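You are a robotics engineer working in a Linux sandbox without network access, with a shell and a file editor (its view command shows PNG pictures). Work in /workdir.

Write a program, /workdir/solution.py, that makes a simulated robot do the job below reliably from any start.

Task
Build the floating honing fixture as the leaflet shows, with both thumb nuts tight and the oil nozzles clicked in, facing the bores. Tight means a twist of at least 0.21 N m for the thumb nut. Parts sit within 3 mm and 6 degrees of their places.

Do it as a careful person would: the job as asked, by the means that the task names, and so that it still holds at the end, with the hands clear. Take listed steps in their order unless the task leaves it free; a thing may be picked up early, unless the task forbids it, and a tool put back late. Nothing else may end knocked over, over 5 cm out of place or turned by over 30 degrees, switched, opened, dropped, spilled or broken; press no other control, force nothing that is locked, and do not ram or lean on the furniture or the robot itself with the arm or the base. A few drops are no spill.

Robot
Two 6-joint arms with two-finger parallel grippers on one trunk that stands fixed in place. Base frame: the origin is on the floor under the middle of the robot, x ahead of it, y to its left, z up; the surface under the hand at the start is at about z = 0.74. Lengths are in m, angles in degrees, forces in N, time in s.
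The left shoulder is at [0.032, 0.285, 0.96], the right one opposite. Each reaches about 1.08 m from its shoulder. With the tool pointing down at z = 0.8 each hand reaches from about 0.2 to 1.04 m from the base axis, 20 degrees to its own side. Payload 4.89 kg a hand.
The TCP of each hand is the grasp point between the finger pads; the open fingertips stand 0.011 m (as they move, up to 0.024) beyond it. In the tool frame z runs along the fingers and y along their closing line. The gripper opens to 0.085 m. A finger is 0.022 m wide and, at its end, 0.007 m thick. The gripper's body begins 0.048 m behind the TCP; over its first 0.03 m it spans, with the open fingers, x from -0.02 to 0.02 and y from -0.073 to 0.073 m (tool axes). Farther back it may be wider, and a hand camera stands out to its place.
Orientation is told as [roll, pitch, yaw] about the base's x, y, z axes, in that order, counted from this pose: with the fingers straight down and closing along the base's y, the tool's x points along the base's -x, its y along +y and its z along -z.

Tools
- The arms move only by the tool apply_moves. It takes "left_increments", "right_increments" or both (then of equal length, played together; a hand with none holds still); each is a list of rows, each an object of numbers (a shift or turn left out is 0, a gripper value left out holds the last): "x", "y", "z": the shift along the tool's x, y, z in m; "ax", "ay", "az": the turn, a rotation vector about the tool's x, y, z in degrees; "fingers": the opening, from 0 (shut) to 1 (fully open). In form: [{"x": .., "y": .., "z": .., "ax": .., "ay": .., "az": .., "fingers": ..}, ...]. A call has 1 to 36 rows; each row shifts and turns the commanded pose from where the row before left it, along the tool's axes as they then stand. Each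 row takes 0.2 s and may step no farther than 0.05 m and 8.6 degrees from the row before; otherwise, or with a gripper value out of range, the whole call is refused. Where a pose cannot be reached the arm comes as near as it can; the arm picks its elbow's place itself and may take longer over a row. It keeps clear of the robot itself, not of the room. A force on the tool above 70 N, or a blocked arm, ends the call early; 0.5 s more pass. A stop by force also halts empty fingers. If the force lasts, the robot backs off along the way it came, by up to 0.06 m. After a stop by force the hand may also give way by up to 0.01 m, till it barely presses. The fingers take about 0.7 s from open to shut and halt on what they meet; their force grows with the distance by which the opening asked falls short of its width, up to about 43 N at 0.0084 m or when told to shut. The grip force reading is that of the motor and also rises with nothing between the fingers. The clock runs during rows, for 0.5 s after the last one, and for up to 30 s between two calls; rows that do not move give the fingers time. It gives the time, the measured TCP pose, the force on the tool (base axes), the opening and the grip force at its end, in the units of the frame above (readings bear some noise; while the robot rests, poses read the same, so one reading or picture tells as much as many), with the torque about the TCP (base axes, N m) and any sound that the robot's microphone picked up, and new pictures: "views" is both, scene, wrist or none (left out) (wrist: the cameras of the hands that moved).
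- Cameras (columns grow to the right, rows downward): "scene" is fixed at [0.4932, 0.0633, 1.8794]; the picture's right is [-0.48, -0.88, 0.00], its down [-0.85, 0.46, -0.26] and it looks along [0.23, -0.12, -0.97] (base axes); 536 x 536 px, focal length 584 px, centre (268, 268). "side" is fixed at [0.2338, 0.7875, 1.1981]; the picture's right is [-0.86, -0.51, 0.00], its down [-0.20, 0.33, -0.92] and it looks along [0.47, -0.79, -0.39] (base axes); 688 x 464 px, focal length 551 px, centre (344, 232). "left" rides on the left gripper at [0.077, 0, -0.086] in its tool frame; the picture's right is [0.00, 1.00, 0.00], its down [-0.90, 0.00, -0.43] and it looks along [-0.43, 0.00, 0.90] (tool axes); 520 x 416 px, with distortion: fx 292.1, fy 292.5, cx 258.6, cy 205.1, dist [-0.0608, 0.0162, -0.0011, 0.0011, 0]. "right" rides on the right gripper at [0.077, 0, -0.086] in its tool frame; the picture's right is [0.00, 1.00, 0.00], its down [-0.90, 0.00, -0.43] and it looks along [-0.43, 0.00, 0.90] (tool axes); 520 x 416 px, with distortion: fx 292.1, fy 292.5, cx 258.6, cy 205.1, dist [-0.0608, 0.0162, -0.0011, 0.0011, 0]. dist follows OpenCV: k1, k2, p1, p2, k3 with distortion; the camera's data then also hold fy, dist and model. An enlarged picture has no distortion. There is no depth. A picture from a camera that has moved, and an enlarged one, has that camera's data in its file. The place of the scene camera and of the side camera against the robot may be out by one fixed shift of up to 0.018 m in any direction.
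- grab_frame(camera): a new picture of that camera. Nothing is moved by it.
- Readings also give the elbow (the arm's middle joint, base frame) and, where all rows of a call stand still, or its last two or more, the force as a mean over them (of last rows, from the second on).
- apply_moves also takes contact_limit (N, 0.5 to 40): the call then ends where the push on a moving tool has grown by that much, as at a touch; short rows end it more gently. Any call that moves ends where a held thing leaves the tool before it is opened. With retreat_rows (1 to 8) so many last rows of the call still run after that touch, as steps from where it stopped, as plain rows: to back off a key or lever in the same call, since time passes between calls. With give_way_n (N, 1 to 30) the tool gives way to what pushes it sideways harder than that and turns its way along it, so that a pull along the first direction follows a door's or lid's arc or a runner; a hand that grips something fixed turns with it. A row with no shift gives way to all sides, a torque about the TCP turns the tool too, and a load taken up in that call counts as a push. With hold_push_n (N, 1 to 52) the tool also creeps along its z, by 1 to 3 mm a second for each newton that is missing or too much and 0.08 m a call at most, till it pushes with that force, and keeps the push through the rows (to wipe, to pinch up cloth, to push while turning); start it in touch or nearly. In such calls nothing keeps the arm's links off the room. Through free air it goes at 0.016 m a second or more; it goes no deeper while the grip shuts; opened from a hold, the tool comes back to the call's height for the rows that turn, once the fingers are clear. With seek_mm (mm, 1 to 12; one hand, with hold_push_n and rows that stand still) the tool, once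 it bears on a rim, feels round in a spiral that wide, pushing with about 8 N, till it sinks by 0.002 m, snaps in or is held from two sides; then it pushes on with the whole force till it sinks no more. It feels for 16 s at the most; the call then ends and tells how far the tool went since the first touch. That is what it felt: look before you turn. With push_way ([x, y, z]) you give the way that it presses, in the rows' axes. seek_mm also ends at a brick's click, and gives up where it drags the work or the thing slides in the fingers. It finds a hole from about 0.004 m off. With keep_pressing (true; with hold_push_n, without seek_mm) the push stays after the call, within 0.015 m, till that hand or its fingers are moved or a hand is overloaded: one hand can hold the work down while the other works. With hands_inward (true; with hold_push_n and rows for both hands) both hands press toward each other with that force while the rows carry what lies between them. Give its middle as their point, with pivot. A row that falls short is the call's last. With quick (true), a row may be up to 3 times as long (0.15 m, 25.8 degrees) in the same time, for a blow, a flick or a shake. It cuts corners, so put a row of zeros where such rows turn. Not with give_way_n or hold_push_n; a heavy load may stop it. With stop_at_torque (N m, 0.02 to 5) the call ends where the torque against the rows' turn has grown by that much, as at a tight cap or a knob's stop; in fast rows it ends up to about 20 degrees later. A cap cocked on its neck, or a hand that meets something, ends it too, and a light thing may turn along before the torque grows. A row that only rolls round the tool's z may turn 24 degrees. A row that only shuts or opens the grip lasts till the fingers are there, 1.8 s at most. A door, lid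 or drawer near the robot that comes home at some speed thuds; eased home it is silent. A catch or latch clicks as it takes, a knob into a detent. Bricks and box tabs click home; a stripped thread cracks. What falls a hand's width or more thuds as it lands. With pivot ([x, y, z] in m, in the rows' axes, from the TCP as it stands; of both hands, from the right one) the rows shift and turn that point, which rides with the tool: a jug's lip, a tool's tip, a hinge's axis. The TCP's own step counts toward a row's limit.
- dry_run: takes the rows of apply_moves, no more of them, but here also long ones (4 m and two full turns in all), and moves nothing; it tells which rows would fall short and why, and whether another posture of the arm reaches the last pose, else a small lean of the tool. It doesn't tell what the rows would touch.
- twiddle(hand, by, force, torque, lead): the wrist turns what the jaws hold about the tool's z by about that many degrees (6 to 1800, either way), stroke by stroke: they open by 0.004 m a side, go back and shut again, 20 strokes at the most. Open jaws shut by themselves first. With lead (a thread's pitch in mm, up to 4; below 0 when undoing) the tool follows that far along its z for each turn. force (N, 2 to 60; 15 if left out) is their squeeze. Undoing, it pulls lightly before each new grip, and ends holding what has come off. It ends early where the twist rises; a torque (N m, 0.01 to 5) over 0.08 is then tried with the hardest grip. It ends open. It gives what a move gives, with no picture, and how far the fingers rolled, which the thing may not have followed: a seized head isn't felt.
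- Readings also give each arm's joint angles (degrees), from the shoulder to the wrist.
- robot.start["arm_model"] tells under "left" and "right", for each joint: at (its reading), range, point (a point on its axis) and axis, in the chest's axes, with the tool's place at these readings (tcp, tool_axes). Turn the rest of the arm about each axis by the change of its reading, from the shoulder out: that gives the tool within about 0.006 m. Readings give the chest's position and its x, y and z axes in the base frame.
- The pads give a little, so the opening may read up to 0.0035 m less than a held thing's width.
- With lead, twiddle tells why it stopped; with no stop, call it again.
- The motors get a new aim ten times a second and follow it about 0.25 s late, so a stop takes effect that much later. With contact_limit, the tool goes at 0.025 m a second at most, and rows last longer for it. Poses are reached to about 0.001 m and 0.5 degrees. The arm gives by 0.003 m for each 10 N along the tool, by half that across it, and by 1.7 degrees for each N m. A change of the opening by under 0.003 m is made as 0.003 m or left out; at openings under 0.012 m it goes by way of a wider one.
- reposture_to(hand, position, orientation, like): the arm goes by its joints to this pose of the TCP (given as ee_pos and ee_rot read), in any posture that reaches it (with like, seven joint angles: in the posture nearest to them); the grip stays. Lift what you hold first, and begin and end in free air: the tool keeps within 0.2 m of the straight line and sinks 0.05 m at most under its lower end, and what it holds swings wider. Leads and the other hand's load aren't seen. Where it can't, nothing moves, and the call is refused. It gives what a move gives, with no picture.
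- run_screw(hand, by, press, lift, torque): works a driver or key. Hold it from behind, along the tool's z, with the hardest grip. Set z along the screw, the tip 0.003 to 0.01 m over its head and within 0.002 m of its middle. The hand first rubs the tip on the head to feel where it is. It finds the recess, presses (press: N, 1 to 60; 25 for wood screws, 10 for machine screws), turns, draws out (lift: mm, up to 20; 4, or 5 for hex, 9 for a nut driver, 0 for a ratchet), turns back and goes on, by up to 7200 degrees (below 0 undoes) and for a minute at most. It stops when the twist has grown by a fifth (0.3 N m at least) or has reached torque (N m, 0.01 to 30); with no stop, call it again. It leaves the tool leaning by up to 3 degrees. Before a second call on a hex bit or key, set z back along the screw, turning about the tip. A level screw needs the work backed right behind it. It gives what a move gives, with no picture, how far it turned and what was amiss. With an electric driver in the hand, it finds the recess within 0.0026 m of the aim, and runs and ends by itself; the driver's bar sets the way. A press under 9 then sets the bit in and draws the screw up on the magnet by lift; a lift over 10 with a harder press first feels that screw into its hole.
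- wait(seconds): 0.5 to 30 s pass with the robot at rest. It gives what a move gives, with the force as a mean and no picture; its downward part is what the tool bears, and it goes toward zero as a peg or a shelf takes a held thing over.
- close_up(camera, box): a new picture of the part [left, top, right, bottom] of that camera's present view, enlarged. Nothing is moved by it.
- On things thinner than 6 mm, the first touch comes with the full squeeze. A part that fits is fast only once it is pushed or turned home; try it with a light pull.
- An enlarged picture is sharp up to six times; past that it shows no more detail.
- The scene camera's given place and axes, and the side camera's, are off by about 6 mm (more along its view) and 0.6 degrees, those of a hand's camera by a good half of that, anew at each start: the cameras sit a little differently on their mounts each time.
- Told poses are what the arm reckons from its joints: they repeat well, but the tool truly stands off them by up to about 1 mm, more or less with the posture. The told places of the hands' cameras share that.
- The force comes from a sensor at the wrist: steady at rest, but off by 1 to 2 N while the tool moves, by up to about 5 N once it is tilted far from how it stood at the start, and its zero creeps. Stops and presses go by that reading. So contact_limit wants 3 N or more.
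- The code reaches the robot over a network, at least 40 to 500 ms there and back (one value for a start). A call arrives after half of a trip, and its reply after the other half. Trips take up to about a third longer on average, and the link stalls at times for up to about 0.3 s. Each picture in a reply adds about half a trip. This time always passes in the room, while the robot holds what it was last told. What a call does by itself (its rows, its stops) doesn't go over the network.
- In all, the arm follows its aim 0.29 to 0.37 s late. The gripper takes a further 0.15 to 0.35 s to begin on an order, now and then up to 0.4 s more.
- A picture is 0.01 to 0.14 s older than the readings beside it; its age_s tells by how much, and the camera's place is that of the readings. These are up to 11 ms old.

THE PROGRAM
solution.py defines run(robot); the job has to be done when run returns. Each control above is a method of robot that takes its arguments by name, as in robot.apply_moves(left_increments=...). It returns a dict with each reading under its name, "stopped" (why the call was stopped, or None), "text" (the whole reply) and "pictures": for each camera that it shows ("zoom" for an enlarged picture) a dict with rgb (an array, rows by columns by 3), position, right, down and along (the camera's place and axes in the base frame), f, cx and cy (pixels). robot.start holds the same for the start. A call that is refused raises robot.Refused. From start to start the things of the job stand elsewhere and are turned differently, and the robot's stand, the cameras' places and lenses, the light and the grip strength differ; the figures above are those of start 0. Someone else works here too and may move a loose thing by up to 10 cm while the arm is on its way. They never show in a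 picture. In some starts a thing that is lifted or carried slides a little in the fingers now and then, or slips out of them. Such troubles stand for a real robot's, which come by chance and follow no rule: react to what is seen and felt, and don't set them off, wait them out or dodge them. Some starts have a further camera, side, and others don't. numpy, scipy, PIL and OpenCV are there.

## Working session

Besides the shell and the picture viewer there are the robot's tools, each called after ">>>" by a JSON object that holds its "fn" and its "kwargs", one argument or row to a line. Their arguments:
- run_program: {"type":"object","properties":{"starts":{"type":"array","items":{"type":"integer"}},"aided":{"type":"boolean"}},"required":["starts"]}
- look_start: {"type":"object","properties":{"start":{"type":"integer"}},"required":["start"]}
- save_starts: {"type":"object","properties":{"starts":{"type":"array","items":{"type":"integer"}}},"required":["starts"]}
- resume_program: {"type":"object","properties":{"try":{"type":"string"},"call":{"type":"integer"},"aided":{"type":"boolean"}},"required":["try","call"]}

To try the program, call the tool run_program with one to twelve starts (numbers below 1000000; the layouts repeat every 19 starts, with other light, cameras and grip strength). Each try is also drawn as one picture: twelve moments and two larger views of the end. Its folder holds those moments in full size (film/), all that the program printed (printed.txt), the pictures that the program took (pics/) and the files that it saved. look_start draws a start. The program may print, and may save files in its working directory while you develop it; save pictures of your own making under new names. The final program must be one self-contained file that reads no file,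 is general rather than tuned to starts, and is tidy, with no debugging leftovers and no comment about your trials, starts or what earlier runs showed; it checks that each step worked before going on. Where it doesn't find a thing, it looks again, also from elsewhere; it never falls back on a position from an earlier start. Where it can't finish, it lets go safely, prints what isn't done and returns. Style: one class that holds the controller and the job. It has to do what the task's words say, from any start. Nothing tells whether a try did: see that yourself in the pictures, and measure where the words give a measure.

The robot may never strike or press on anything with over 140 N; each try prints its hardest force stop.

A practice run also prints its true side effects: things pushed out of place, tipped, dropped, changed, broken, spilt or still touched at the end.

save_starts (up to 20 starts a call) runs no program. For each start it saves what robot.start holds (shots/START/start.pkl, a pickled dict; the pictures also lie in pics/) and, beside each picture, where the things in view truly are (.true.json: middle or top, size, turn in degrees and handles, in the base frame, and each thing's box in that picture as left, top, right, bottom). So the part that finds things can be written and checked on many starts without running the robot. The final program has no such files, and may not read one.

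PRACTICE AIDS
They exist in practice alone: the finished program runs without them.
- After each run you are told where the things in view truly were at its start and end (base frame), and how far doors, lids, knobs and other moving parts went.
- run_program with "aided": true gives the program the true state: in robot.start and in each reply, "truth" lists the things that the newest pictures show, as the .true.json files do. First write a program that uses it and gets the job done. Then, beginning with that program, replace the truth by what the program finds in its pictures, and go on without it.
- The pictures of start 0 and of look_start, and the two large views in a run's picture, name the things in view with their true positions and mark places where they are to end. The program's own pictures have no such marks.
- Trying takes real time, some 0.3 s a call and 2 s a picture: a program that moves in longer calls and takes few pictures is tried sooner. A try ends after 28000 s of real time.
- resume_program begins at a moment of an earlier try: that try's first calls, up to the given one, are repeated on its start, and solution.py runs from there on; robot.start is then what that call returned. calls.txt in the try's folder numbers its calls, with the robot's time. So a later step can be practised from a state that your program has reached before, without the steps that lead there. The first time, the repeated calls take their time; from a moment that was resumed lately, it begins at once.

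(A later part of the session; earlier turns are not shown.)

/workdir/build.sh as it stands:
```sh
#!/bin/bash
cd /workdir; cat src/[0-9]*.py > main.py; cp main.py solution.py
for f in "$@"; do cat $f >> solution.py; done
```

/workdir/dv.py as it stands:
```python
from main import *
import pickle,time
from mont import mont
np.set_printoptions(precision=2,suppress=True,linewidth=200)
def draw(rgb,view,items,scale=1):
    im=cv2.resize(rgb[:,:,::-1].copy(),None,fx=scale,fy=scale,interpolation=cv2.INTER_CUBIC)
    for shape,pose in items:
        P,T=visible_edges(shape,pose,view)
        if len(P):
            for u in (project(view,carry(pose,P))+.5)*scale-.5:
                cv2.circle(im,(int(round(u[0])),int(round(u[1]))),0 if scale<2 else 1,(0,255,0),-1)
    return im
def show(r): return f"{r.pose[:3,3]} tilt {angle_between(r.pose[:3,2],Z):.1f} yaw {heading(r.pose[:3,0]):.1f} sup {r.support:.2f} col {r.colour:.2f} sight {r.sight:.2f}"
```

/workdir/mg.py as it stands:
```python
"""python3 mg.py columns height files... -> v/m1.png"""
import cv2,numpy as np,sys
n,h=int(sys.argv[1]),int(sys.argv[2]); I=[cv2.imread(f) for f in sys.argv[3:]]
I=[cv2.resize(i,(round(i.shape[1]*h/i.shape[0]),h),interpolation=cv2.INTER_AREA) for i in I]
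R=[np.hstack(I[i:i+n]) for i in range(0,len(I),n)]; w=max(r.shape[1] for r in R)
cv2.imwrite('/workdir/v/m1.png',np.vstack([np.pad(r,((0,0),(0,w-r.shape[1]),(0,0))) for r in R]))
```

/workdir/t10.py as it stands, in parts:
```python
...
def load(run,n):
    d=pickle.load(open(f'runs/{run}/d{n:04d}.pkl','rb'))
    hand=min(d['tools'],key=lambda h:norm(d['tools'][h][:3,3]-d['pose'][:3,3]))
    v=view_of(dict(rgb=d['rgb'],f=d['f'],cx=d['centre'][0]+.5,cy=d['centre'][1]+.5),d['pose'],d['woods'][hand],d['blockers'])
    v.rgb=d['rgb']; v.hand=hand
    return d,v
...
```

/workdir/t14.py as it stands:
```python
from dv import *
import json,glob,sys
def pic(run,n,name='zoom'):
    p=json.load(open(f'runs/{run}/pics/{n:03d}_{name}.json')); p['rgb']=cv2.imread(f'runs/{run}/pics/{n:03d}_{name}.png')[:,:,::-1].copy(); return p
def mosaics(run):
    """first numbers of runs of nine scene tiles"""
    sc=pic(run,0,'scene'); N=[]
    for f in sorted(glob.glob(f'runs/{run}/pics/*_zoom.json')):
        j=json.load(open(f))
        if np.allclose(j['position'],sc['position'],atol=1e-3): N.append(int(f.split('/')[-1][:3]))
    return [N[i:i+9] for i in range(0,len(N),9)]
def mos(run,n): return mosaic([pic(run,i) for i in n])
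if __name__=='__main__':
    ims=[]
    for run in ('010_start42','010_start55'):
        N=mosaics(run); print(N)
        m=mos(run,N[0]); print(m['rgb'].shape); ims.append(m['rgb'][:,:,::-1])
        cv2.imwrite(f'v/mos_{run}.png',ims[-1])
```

```bash
cd /workdir && grep -n "70 N" runs/016_start99/log.txt runs/016_start102/log.txt | cut -c1-520 | head -4; grep -n -B6 -A3 "70 N" runs/016_start102/log.txt | cut -c1-330 | head -30; grep -c "hardest" runs/01*/log.txt | grep -v ":0"
```

```text
runs/016_start99/log.txt:187:[567 1533s]   ~ apply_moves {'hold_push_n': 35, 'push_way': [-0.03376497368916059, -0.000796231783318831, 0.999429483538843]} [0.8643, 0.1354, 0.8658] F [-0.3, 1.5, 1.4] T [-0.08, -0.09, 0.01] op 0.0 heard: snap | stops so far: 1, the hardest at 70 N | stopped in row 3 (left hand): the force on the tool passed its limit at 70 N (the readings are from after the stop); the commanded pose is now the measured one
runs/016_start99/log.txt:195:[589 1569s]   ~ apply_moves {} [0.8615, 0.1359, 0.8674] F [-0.2, 1.4, -1.8] T [-0.19, -0.08, -0.03] op 0.0158 heard: pop | stops so far: 1, the hardest at 70 N
runs/016_start99/log.txt:2
runs/018_start99/log.txt:5
runs/019_start102/log.txt:1
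```

```bash
cd /workdir && grep -n -B4 -A1 "hardest" runs/019_start102/log.txt | cut -c1-520; sed -n 183,188p runs/016_start99/log.txt | cut -c1-250; grep -n "hold_push_n': 35" runs/018_start99/log.txt | cut -c1-500; grep -h "snap" runs/01[4-9]*/log.txt | sed -E 's/push_way.: \[[^]]*\]//' | cut -c1-220
```

```text
38-[754 1619s] IN nozzle off [ 0.3 -0.2  5.4] cost 1.0 [859.   62.8 843.2] tilt0.2 yaw-174.6 F [0.9, 0.2, -1.7]
39-[761 1629s] inspect left nozzle [860.2  63.8 754.2] tilt0.0 yaw178.4 moved [-1.5  0.4  0.9] sup=0.81 col=0.98 sig=0.78 mer=0.80
40-[765 1638s]   ~ apply_moves {'hold_push_n': 15, 'push_way': [-0.0023451832300906894, -0.0029439521699382077, 0.9999929166055322]} [0.861, 0.0639, 0.87] F [-0.5, 0.3, 15.1] T [-0.01, 0.12, -0.01] op 0.0 
41-[766 1640s]   ~ apply_moves {'hold_push_n': 25, 'push_way': [-0.0023451832300906894, -0.0029439521699382077, 0.9999929166055322]} [0.8615, 0.0636, 0.8694] F [-0.1, 0.7, 24.6] T [-0.05, 0.24, -0.01] op 0.0 
42:[767 1641s]   ~ apply_moves {'hold_push_n': 35, 'push_way': [-0.0023451832300906894, -0.0029439521699382077, 0.9999929166055322]} [0.8617, 0.0633, 0.8655] F [-1.0, -0.3, 2.7] T [0.07, 0.17, 0.0] op 0.0 heard: snap | stops so far: 1, the hardest at 70 N | stopped in row 3 (left hand): the force on the tool passed its limit at 70 N (the readings are from after the stop); the commanded pose is now the measured one
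43-[770 1645s] SEAT left nozzle [-1.1  0.  -0.8] tilt1.2 yaw-1.8 sup=0.82 col=0.98 sig=0.78 mer=0.81
[554 1508s] IN nozzle off [ 0.3 -0.2  6.1] cost 0.5 [860.2 137.2 842.8] tilt1.9 yaw-179.7 F [-0.1, 0.5, -2.5]
[561 1520s] inspect left nozzle [863.5 136.1 752.1] tilt1.6 yaw-179.8 moved [ 2.9  0.4 -1.6] sup=0.78 col=0.98 sig=0.79 mer=0.77
[565 1529s]   ~ apply_moves {'hold_push_n': 15, 'push_way': [-0.03376497368916059, -0.000796231783318831, 0.999429483538843]} [0.8633, 0.136, 0.87] F [-0.1, 0.5, 15.6] T [-0.11, -0.06, 0.0] op 0.0 
[566 1532s]   ~ apply_moves {'hold_push_n': 25, 'push_way': [-0.03376497368916059, -0.000796231783318831, 0.999429483538843]} [0.8638, 0.1356, 0.8693] F [0.1, 0.4, 25.8] T [-0.09, 0.09, 0.0] op 0.0 
[567 1533s]   ~ apply_moves {'hold_push_n': 35, 'push_way': [-0.03376497368916059, -0.000796231783318831, 0.999429483538843]} [0.8643, 0.1354, 0.8658] F [-0.3, 1.5, 1.4] T [-0.08, -0.09, 0.01] op 0.0 heard: snap | stops so far: 1, the hardest at 70 N
[570 1536s] SEAT left nozzle [-5.1 -0.5 -0.3] tilt1.8 yaw0.3 sup=0.67 col=0.98 sig=0.79 mer=0.66
12:[611 1607s]   ~ apply_moves {'hold_push_n': 35, 'push_way': [0.018481577530202988, 0.0016398640285587738, 0.9998278562522466]} [0.8609, 0.1352, 0.8657] F [-4.8, 2.0, 35.5] T [-0.09, 0.22, 0.02] op 0.0 heard: snap | stops so far: 1, the hardest at 70 N
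[455 1194s]   ~ apply_moves {'hold_push_n': 19} [0.8617, -0.0865, 0.843] F [-1.4, 0.8, 16.2] T [-0.11, 0.1, 0.03] op 0.016 heard: snap
[548 1380s]   ~ apply_moves {'hold_push_n': 30} [0.8624, -0.0124, 0.8354] F [-0.2, -1.4, 25.2] T [-0.28, -0.02, 0.02] op 0.0156 heard: snap
[418 1082s]   ~ apply_moves {'hold_push_n': 30} [0.8625, 0.1364, 0.8387] F [-0.6, -0.3, 25.5] T [0.04, 0.04, 0.01] op 0.0156 heard: snap
[456 1158s]   ~ apply_moves {'hold_push_n': 30} [0.8628, 0.0628, 0.8386] F [1.7, -1.1, 21.0] T [-0.1, -0.05, 0.04] op 0.0156 heard: snap
[462 1239s]   ~ apply_moves {'hold_push_n': 19} [0.9098, 0.087, 0.8424] F [-2.0, 1.0, 18.4] T [0.13, 0.13, 0.01] op 0.0161 heard: snap
[420 1079s]   ~ apply_moves {'hold_push_n': 19} [0.8591, 0.0366, 0.843] F [-1.4, 1.3, 16.7] T [0.28, 0.02, 0.01] op 0.0156 heard: snap
[518 1258s]   ~ apply_moves {'hold_push_n': 30} [0.8622, -0.0373, 0.8431] F [-2.2, 0.5, 29.6] T [-0.1, -0.11, 0.02] op 0.016 heard: snap
[472 1253s]   ~ apply_moves {'hold_push_n': 25, '} [0.9055, 0.0869, 0.8652] F [-0.7, 0.2, 25.5] T [0.05, 0.27, -0.02] op 0.0 heard: snap
[619 1389s]   ~ apply_moves {'hold_push_n': 25, '} [0.8589, 0.1371, 0.8654] F [-1.8, 0.3, 25.0] T [0.04, 0.23, 0.02] op 0.0 heard: snap
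[602 1627s]   ~ apply_moves {'contact_limit': 30} [0.8606, 0.037, 0.8433] F [0.4, -0.7, 12.8] T [0.11, -0.09, -0.01] op 0.016 heard: snap
[637 1705s]   ~ apply_moves {'contact_limit': 30} [0.8583, -0.0368, 0.8434] F [-1.2, -1.0, 15.6] T [-0.01, -0.04, 0.01] op 0.016 heard: snap
[495 1389s]   ~ apply_moves {'hold_push_n': 35, '} [0.9098, -0.1383, 0.8653] F [-4.2, -2.1, 34.5] T [-0.03, -0.04, 0.01] op 0.0 heard: snap
[541 1497s]   ~ apply_moves {'contact_limit': 30} [0.9085, -0.0636, 0.845] F [0.3, 0.5, 13.4] T [-0.19, -0.23, 0.0] op 0.0161 heard: snap
[532 1464s]   ~ apply_moves {'contact_limit': 30} [0.8628, 0.1365, 0.8441] F [-0.4, 1.3, 16.7] T [0.04, 0.14, -0.01] op 0.0159 heard: snap
[580 1568s]   ~ apply_moves {'hold_push_n': 25, '} [0.8592, 0.0613, 0.8657] F [-3.4, -0.2, 23.5] T [-0.04, 0.07, 0.0] op 0.0 heard: snap
[567 1533s]   ~ apply_moves {'hold_push_n': 35, '} [0.8643, 0.1354, 0.8658] F [-0.3, 1.5, 1.4] T [-0.08, -0.09, 0.01] op 0.0 heard: snap | stops so far: 1, the hardest at 70 N | stopped in row 3 (left hand): the force on
[559 1529s]   ~ apply_moves {'hold_push_n': 35, '} [0.8613, -0.0874, 0.8657] F [-4.4, -1.0, 34.7] T [0.0, 0.13, 0.04] op 0.0 heard: snap
[607 1627s]   ~ apply_moves {'hold_push_n': 25, '} [0.8585, -0.013, 0.867] F [-1.8, -0.3, 20.1] T [0.06, 0.14, 0.08] op 0.0 heard: snap
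[611 1607s]   ~ apply_moves {'hold_push_n': 35, '} [0.8609, 0.1352, 0.8657] F [-4.8, 2.0, 35.5] T [-0.09, 0.22, 0.02] op 0.0 heard: snap | stops so far: 1, the hardest at 70 N
[681 1770s]   ~ apply_moves {'contact_limit': 30} [0.859, 0.0626, 0.8451] F [-3.2, 2.0, 15.4] T [-0.06, 0.04, 0.01] op 0.0158 heard: snap | stops so far: 1, the hardest at 70 N
[660 1446s]   ~ apply_moves {'hold_push_n': 25, '} [0.8603, 0.1376, 0.8655] F [-2.6, 0.1, 25.3] T [0.0, 0.3, 0.02] op 0.0 heard: snap
[767 1641s]   ~ apply_moves {'hold_push_n': 35, '} [0.8617, 0.0633, 0.8655] F [-1.0, -0.3, 2.7] T [0.07, 0.17, 0.0] op 0.0 heard: snap | stops so far: 1, the hardest at 70 N | stopped in row 3 (left hand): the force on t
```

```bash
cd /workdir && ./build.sh && python3 -c "import solution"
```

```text
(no output)
```

>>> {"fn": "run_program", "kwargs": {
  "starts": [120,123,124]
}}

```text
start 120: the program ran to its end; ended at 1204 s after 458 calls; force stops 0; side effects: none; picture: runs/020_start120/film.png
truly, at the start (base frame, m): bronze guide sleeve middle [0.765, -0.047, 0.749], turned 53.0 degrees; brass float ring middle [0.691, 0.13, 0.748], turned 177.0 degrees; black nest middle [0.861, 0.37, 0.749], turned 169.0 degrees; raw bushing middle [0.649, -0.259, 0.75], turned -36.0 degrees; spacer sleeve middle [0.971, 0.097, 0.761], turned 105.0 degrees; bronze guide sleeve middle [0.967, -0.062, 0.749], turned -167.0 degrees; brass float ring middle [0.826, 0.251, 0.748], turned -112.0 degrees; black nest middle [0.883, 0.479, 0.749], turned 17.0 degrees; raw bushing middle [0.746, -0.259, 0.75], turned 115.0 degrees; spacer sleeve middle [0.96, -0.426, 0.761], turned 59.0 degrees; blue clamp bridge middle [0.778, 0.212, 0.762], turned -148.0 degrees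; thumb nut middle [0.852, -0.253, 0.75], turned -126.0 degrees; oil nozzle middle [0.929, -0.139, 0.745], turned 79.0 degrees; thumb nut middle [0.672, -0.125, 0.75], turned 117.0 degrees; oil nozzle middle [0.862, -0.354, 0.745], turned 0.0 degrees
truly, at the end (base frame, m): bronze guide sleeve middle [0.86, 0.088, 0.757], turned 23.0 degrees; brass float ring middle [0.86, 0.087, 0.768], turned -90.0 degrees; black nest middle [0.86, 0.087, 0.781], turned 180.0 degrees; raw bushing middle [0.86, 0.088, 0.792], turned -36.0 degrees; spacer sleeve middle [0.859, 0.142, 0.781], turned 77.0 degrees; bronze guide sleeve middle [0.86, 0.014, 0.757], turned 146.0 degrees; brass float ring middle [0.86, 0.013, 0.768], turned -90.0 degrees; black nest middle [0.86, 0.014, 0.781], turned 0.0 degrees; raw bushing middle [0.86, 0.014, 0.792], turned 40.0 degrees; spacer sleeve middle [0.86, -0.042, 0.781], turned 29.0 degrees; blue clamp bridge middle [0.859, 0.05, 0.809], turned -90.0 degrees; thumb nut middle [0.86, -0.042, 0.825], turned -133.0 degrees; oil nozzle middle [0.898, 0.013, 0.796], turned -90.0 degrees; thumb nut middle [0.86, 0.142, 0.825], turned 109.0 degrees; oil nozzle middle [0.899, 0.087, 0.797], turned -91.0 degrees
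Mishap: the left hand has missed the guide sleeve.
The fixture is built.

start 123: the program ran to its end; ended at 1195 s after 467 calls; force stops 0; side effects: none; picture: runs/020_start123/film.png
truly, at the start (base frame, m): bronze guide sleeve middle [0.569, 0.149, 0.749], turned 25.0 degrees; brass float ring middle [0.69, 0.472, 0.748], turned 103.0 degrees; black nest middle [0.713, 0.383, 0.749], turned 104.0 degrees; raw bushing middle [0.678, 0.026, 0.75], turned -49.0 degrees; spacer sleeve middle [0.709, -0.446, 0.761], turned 60.0 degrees; bronze guide sleeve middle [0.942, -0.097, 0.749], turned 161.0 degrees; brass float ring middle [0.951, 0.083, 0.748], turned -49.0 degrees; black nest middle [0.864, 0.286, 0.749], turned 131.0 degrees; raw bushing middle [0.657, -0.179, 0.75], turned 159.0 degrees; spacer sleeve middle [0.613, -0.288, 0.761], turned 42.0 degrees; blue clamp bridge middle [0.812, 0.274, 0.746], turned 114.0 degrees; thumb nut middle [0.905, -0.348, 0.75], turned 86.0 degrees; oil nozzle middle [0.879, -0.22, 0.745], turned 148.0 degrees; thumb nut middle [0.797, -0.197, 0.75], turned -99.0 degrees; oil nozzle middle [1.024, -0.259, 0.745], turned 48.0 degrees
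truly, at the end (base frame, m): bronze guide sleeve middle [0.81, 0.037, 0.757], turned -20.0 degrees; brass float ring middle [0.81, 0.037, 0.768], turned 90.0 degrees; black nest middle [0.81, 0.037, 0.781], turned -180.0 degrees; raw bushing middle [0.81, 0.036, 0.792], turned -49.0 degrees; spacer sleeve middle [0.81, -0.092, 0.781], turned 30.0 degrees; bronze guide sleeve middle [0.81, -0.037, 0.757], turned -169.0 degrees; brass float ring middle [0.81, -0.037, 0.768], turned -90.0 degrees; black nest middle [0.81, -0.037, 0.781], turned -179.0 degrees; raw bushing middle [0.809, -0.037, 0.792], turned 158.0 degrees; spacer sleeve middle [0.81, 0.093, 0.781], turned 41.0 degrees; blue clamp bridge middle [0.811, 0.0, 0.809], turned 90.0 degrees; thumb nut middle [0.81, 0.092, 0.825], turned 79.0 degrees; oil nozzle middle [0.848, 0.037, 0.796], turned -90.0 degrees; thumb nut middle [0.81, -0.092, 0.825], turned -107.0 degrees; oil nozzle middle [0.848, -0.037, 0.796], turned -89.0 degrees
The fixture is built.

start 124: the program ran to its end; ended at 1638 s after 673 calls; force stops 0; side effects: none; picture: runs/020_start124/film.png
truly, at the start (base frame, m): bronze guide sleeve middle [0.98, -0.007, 0.749], turned -123.0 degrees; brass float ring middle [0.62, 0.19, 0.748], turned -31.0 degrees; black nest middle [0.788, 0.326, 0.749], turned -59.0 degrees; raw bushing middle [0.752, -0.235, 0.75], turned 38.0 degrees; spacer sleeve middle [0.824, -0.158, 0.761], turned 70.0 degrees; bronze guide sleeve middle [0.694, -0.094, 0.749], turned 4.0 degrees; brass float ring middle [0.896, 0.327, 0.748], turned 66.0 degrees; black nest middle [0.961, 0.425, 0.749], turned -40.0 degrees; raw bushing middle [1.065, -0.303, 0.75], turned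 -132.0 degrees; spacer sleeve middle [0.762, -0.135, 0.761], turned -166.0 degrees; blue clamp bridge middle [0.638, 0.171, 0.759], turned -28.0 degrees; thumb nut middle [0.892, -0.417, 0.75], turned -92.0 degrees; oil nozzle middle [0.729, -0.008, 0.745], turned -9.0 degrees; thumb nut middle [0.93, -0.36, 0.75], turned 5.0 degrees; oil nozzle middle [0.883, -0.27, 0.745], turned 44.0 degrees
truly, at the end (base frame, m): bronze guide sleeve middle [0.81, 0.037, 0.757], turned -128.0 degrees; brass float ring middle [0.62, 0.192, 0.748], turned -30.0 degrees; black nest middle [0.788, 0.326, 0.749], turned -59.0 degrees; raw bushing middle [0.752, -0.235, 0.75], turned 38.0 degrees; spacer sleeve middle [0.824, -0.158, 0.761], turned 70.0 degrees; bronze guide sleeve middle [0.81, -0.037, 0.757], turned -27.0 degrees; brass float ring middle [0.81, 0.037, 0.768], turned 90.0 degrees; black nest middle [0.961, 0.425, 0.749], turned -40.0 degrees; raw bushing middle [1.065, -0.303, 0.75], turned -132.0 degrees; spacer sleeve middle [0.762, -0.135, 0.761], turned -166.0 degrees; blue clamp bridge middle [0.591, 0.158, 0.755], turned -30.0 degrees; thumb nut middle [0.892, -0.417, 0.75], turned -92.0 degrees; oil nozzle middle [0.729, -0.008, 0.745], turned -9.0 degrees; thumb nut middle [0.93, -0.36, 0.75], turned 5.0 degrees; oil nozzle middle [0.883, -0.27, 0.745], turned 44.0 degrees
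Mishap: the guide sleeve has slipped out of the right hand.
Mishap: the guide sleeve has slipped out of the right hand.
Mishap: the guide sleeve has slipped out of the right hand.
Mishap: the right hand did not get through: stopped in row 1 (right hand): the held thing left the tool; the commanded pose is now the measured one.
Mishap: the bridge has slipped out of the left hand.
Mishap: no good grip on the float ring was found.
Mishap: no good grip on the float ring was found.
Mishap: no good grip on the float ring was found.
Mishap: no good grip on the float ring was found.
Mishap: the fingers met something beside the bridge.
Mishap: no good grip on the float ring was found.
Mishap: no good grip on the float ring was found.
Not fitted: 1 x float ring, 2 x nest, 2 x bushing, 2 x spacer, 1 x bridge, 2 x thumb nut, 2 x nozzle
```

View /workdir/runs/020_start124/film.png

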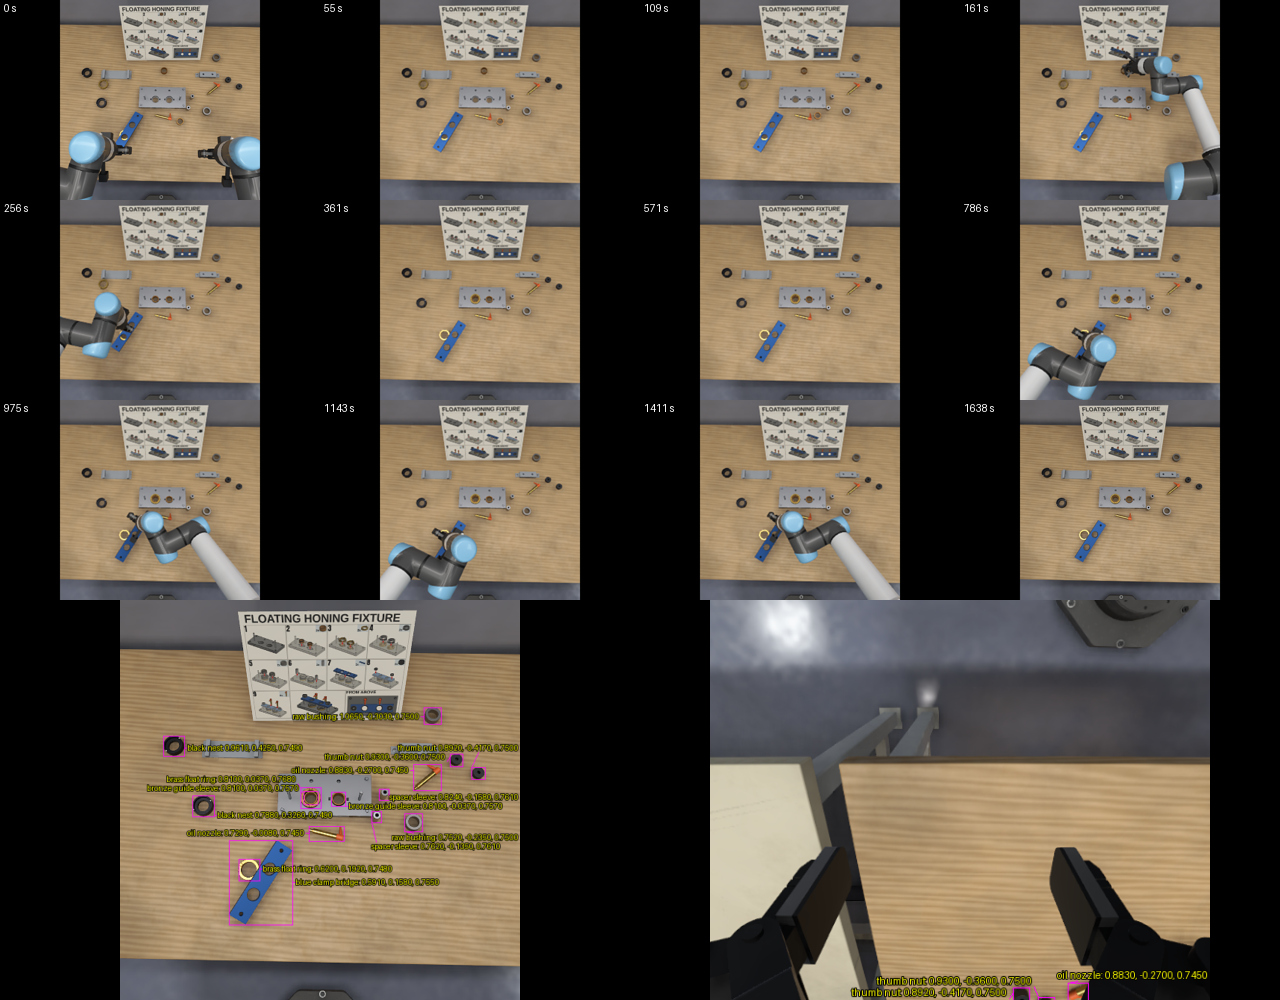

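```bash
cd /workdir && awk '{print $NF}' runs/020_start124/calls.txt | uniq -c | awk '{printf "%s:%s ", substr($2,1,2),$1}' | cut -c1-3000; ls runs/020_start124/pics | wc -l
```

```text
ap:4 cl:9 ap:1 cl:1 ap:1 cl:1 ap:1 cl:1 ap:1 cl:1 ap:8 cl:1 ap:1 cl:1 ap:1 cl:1 ap:1 cl:1 ap:7 cl:1 ap:10 cl:9 ap:1 cl:1 ap:8 cl:2 ap:7 cl:1 ap:1 cl:1 ap:9 cl:9 ap:2 cl:1 ap:11 cl:9 ap:1 cl:1 ap:7 cl:2 ap:7 cl:1 ap:2 cl:1 ap:9 cl:9 ap:1 cl:1 ap:13 cl:9 ap:1 cl:1 ap:1 cl:1 ap:8 cl:2 ap:6 cl:1 ap:1 cl:1 ap:1 cl:1 ap:3 cl:1 ap:3 cl:1 ap:4 cl:1 ap:3 cl:1 ap:3 cl:1 ap:3 cl:1 ap:3 cl:1 ap:3 cl:1 ap:3 cl:1 ap:3 cl:1 ap:3 cl:1 ap:3 cl:1 ap:3 cl:1 ap:3 cl:1 ap:2 cl:9 ap:1 cl:1 ap:3 cl:1 ap:3 cl:1 ap:3 cl:1 ap:4 cl:1 ap:3 cl:1 ap:3 cl:1 ap:3 cl:1 ap:3 cl:1 ap:3 cl:1 ap:4 cl:1 ap:3 cl:1 ap:3 cl:1 ap:3 cl:1 ap:3 cl:1 ap:3 cl:1 ap:2 cl:9 ap:1 cl:1 ap:3 cl:1 ap:3 cl:1 ap:3 cl:1 ap:3 cl:1 ap:3 cl:1 ap:3 cl:1 ap:3 cl:1 ap:3 cl:1 ap:3 cl:1 ap:3 cl:1 ap:3 cl:1 ap:3 cl:1 ap:3 cl:1 ap:3 cl:1 ap:3 cl:1 ap:2 cl:9 ap:1 cl:1 ap:3 cl:1 ap:3 cl:1 ap:3 cl:1 ap:3 cl:1 ap:3 cl:1 ap:3 cl:1 ap:3 cl:1 ap:3 cl:1 ap:3 cl:1 ap:4 cl:1 ap:3 cl:1 ap:3 cl:1 ap:3 cl:1 ap:3 cl:1 ap:3 cl:1 ap:2 cl:9 ap:1 cl:1 ap:3 cl:1 ap:4 cl:1 ap:4 cl:1 ap:6 cl:9 ap:1 cl:1 ap:1 cl:1 ap:3 cl:1 ap:3 cl:1 ap:3 cl:1 ap:3 cl:1 ap:3 cl:1 ap:4 cl:1 ap:3 cl:1 ap:3 cl:1 ap:3 cl:1 ap:3 cl:1 ap:3 cl:1 ap:3 cl:1 ap:3 cl:1 ap:3 cl:1 ap:2 cl:9 ap:1 cl:1 ap:3 cl:1 ap:3 cl:1 ap:3 cl:1 ap:3 cl:1 ap:3 cl:1 ap:3 cl:1 ap:3 cl:1 ap:3 cl:1 ap:3 cl:1 ap:3 cl:1 ap:3 cl:1 ap:3 cl:1 ap:3 cl:1 ap:3 cl:1 ap:4 cl:1 ap:2 
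476
```

```bash
cd /workdir && python3 - <<'E'
from t14 import *
run='020_start124'
sc=pic(run,0,'scene')
L=[]
for f in sorted(glob.glob(f'runs/{run}/pics/*_zoom.json')):
    j=json.load(open(f)); n=int(f.split('/')[-1][:3])
    if not np.allclose(j['position'],sc['position'],atol=1e-3): L.append(n); print(n,np.round(np.array(j['position'])*1000),np.round(j['along'],2),round(j['f']))  if 75<n<125 else 0
E
python3 mg.py 4 380 $(for n in 084 085 086 087 088 089 090 091; do echo runs/020_start124/pics/${n}_zoom.png; done)
```

```text
80 [648. -63. 920.] [ 0.43 -0.12 -0.89] 1083
90 [771.  28. 898.] [ 0.21 -0.37 -0.9 ] 955
91 [771.  28. 898.] [ 0.21 -0.37 -0.9 ] 276
101 [771.  28. 931.] [ 0.22 -0.36 -0.91] 1087
103 [978. -11. 943.] [ 0.12  0.22 -0.97] 989[ WARN:0@0.005] global loadsave.cpp:275 findDecoder imread_('runs/020_start124/pics/084_zoom.png'): can't open/read file: check file path/integrity
[ WARN:0@0.005] global loadsave.cpp:275 findDecoder imread_('runs/020_start124/pics/085_zoom.png'): can't open/read file: check file path/integrity
[ WARN:0@0.005] global loadsave.cpp:275 findDecoder imread_('runs/020_start124/pics/086_zoom.png'): can't open/read file: check file path/integrity
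[ WARN:0@0.005] global loadsave.cpp:275 findDecoder imread_('runs/020_start124/pics/087_zoom.png'): can't open/read file: check file path/integrity
[ WARN:0@0.005] global loadsave.cpp:275 findDecoder imread_('runs/020_start124/pics/088_zoom.png'): can't open/read file: check file path/integrity
[ WARN:0@0.005] global loadsave.cpp:275 findDecoder imread_('runs/020_start124/pics/089_zoom.png'): can't open/read file: check file path/integrity
Traceback (most recent call last):
  File "/workdir/mg.py", line 4, in <module>
    I=[cv2.resize(i,(round(i.shape[1]*h/i.shape[0]),h),interpolation=cv2.INTER_AREA) for i in I]
                           ^^^^^^^
AttributeError: 'NoneType' object has no attribute 'shape'
```

View /workdir/v/m1.png

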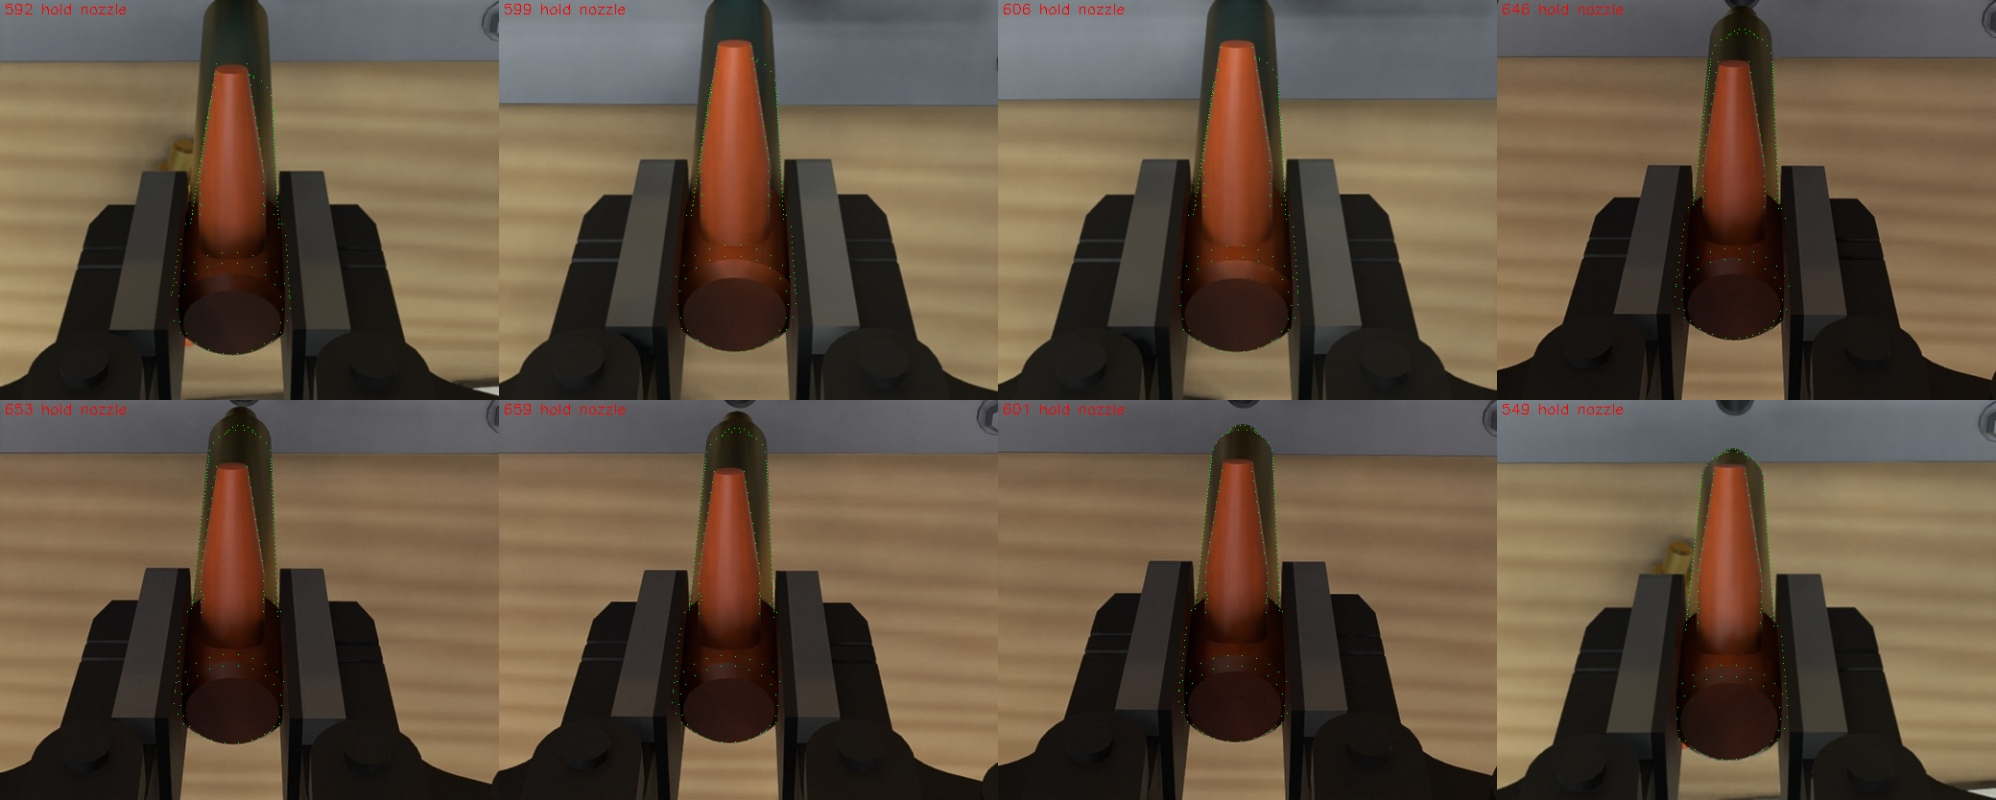

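```bash
cd /workdir && python3 - <<'E'
from t14 import *
run='020_start124'
sc=pic(run,0,'scene')
L=[]
for f in sorted(glob.glob(f'runs/{run}/pics/*_zoom.json')):
    j=json.load(open(f)); n=int(f.split('/')[-1][:3])
    if not np.allclose(j['position'],sc['position'],atol=1e-3) and 140<n<300: L.append(n); print(n,np.round(np.array(j['position'])*1000),np.round(j['along'],2),round(j['f']))
import os
os.system('python3 mg.py 4 380 '+' '.join(f'runs/{run}/pics/{n:03d}_zoom.png' for n in L[6:14])); print(L[6:14])
E
```

```text
153 [579. -77. 922.] [ 0.39 -0.22 -0.9 ] 1093
162 [770. 104. 898.] [ 0.22 -0.37 -0.9 ] 955
163 [771. 104. 898.] [ 0.22 -0.37 -0.9 ] 276
171 [772. 106. 930.] [ 0.22 -0.38 -0.9 ] 1086
175 [579. 202. 937.] [ 0.28 -0.15 -0.95] 294
197 [584. 208. 930.] [ 0.25 -0.19 -0.95] 291
223 [937. 369. 924.] [-0.18 -0.18 -0.97] 917
225 [823. 301. 909.] [ 0.4   0.15 -0.9 ] 875
235 [754. -17. 891.] [ 0.31  0.31 -0.9 ] 772
236 [754. -17. 891.] [ 0.31  0.31 -0.9 ] 276
243 [756. -16. 929.] [ 0.3  0.3 -0.9] 931
246 [506. 168. 917.] [ 0.51  0.02 -0.86] 310
248 [472. 180. 914.] [ 0.54  0.08 -0.84] 319
252 [590. 120. 917.] [ 0.5   0.03 -0.87] 316
257 [502. 159. 916.] [ 0.53  0.1  -0.84] 296
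262 [590. 120. 917.] [ 0.5   0.02 -0.87] 315
267 [503. 158. 917.] [ 0.53  0.1  -0.84] 295
272 [589. 120. 918.] [ 0.5   0.02 -0.87] 317
276 [503. 160. 916.] [ 0.53  0.1  -0.84] 298
281 [590. 120. 917.] [ 0.5   0.02 -0.87] 315
285 [504. 159. 918.] [ 0.53  0.1  -0.84] 298
290 [590. 107. 924.] [-0.07  0.44 -0.89] 314
294 [525. 143. 924.] [ 0.42  0.19 -0.89] 289
299 [590. 122. 916.] [ 0.49  0.01 -0.87] 312
[223, 225, 235, 236, 243, 246, 248, 252]
```

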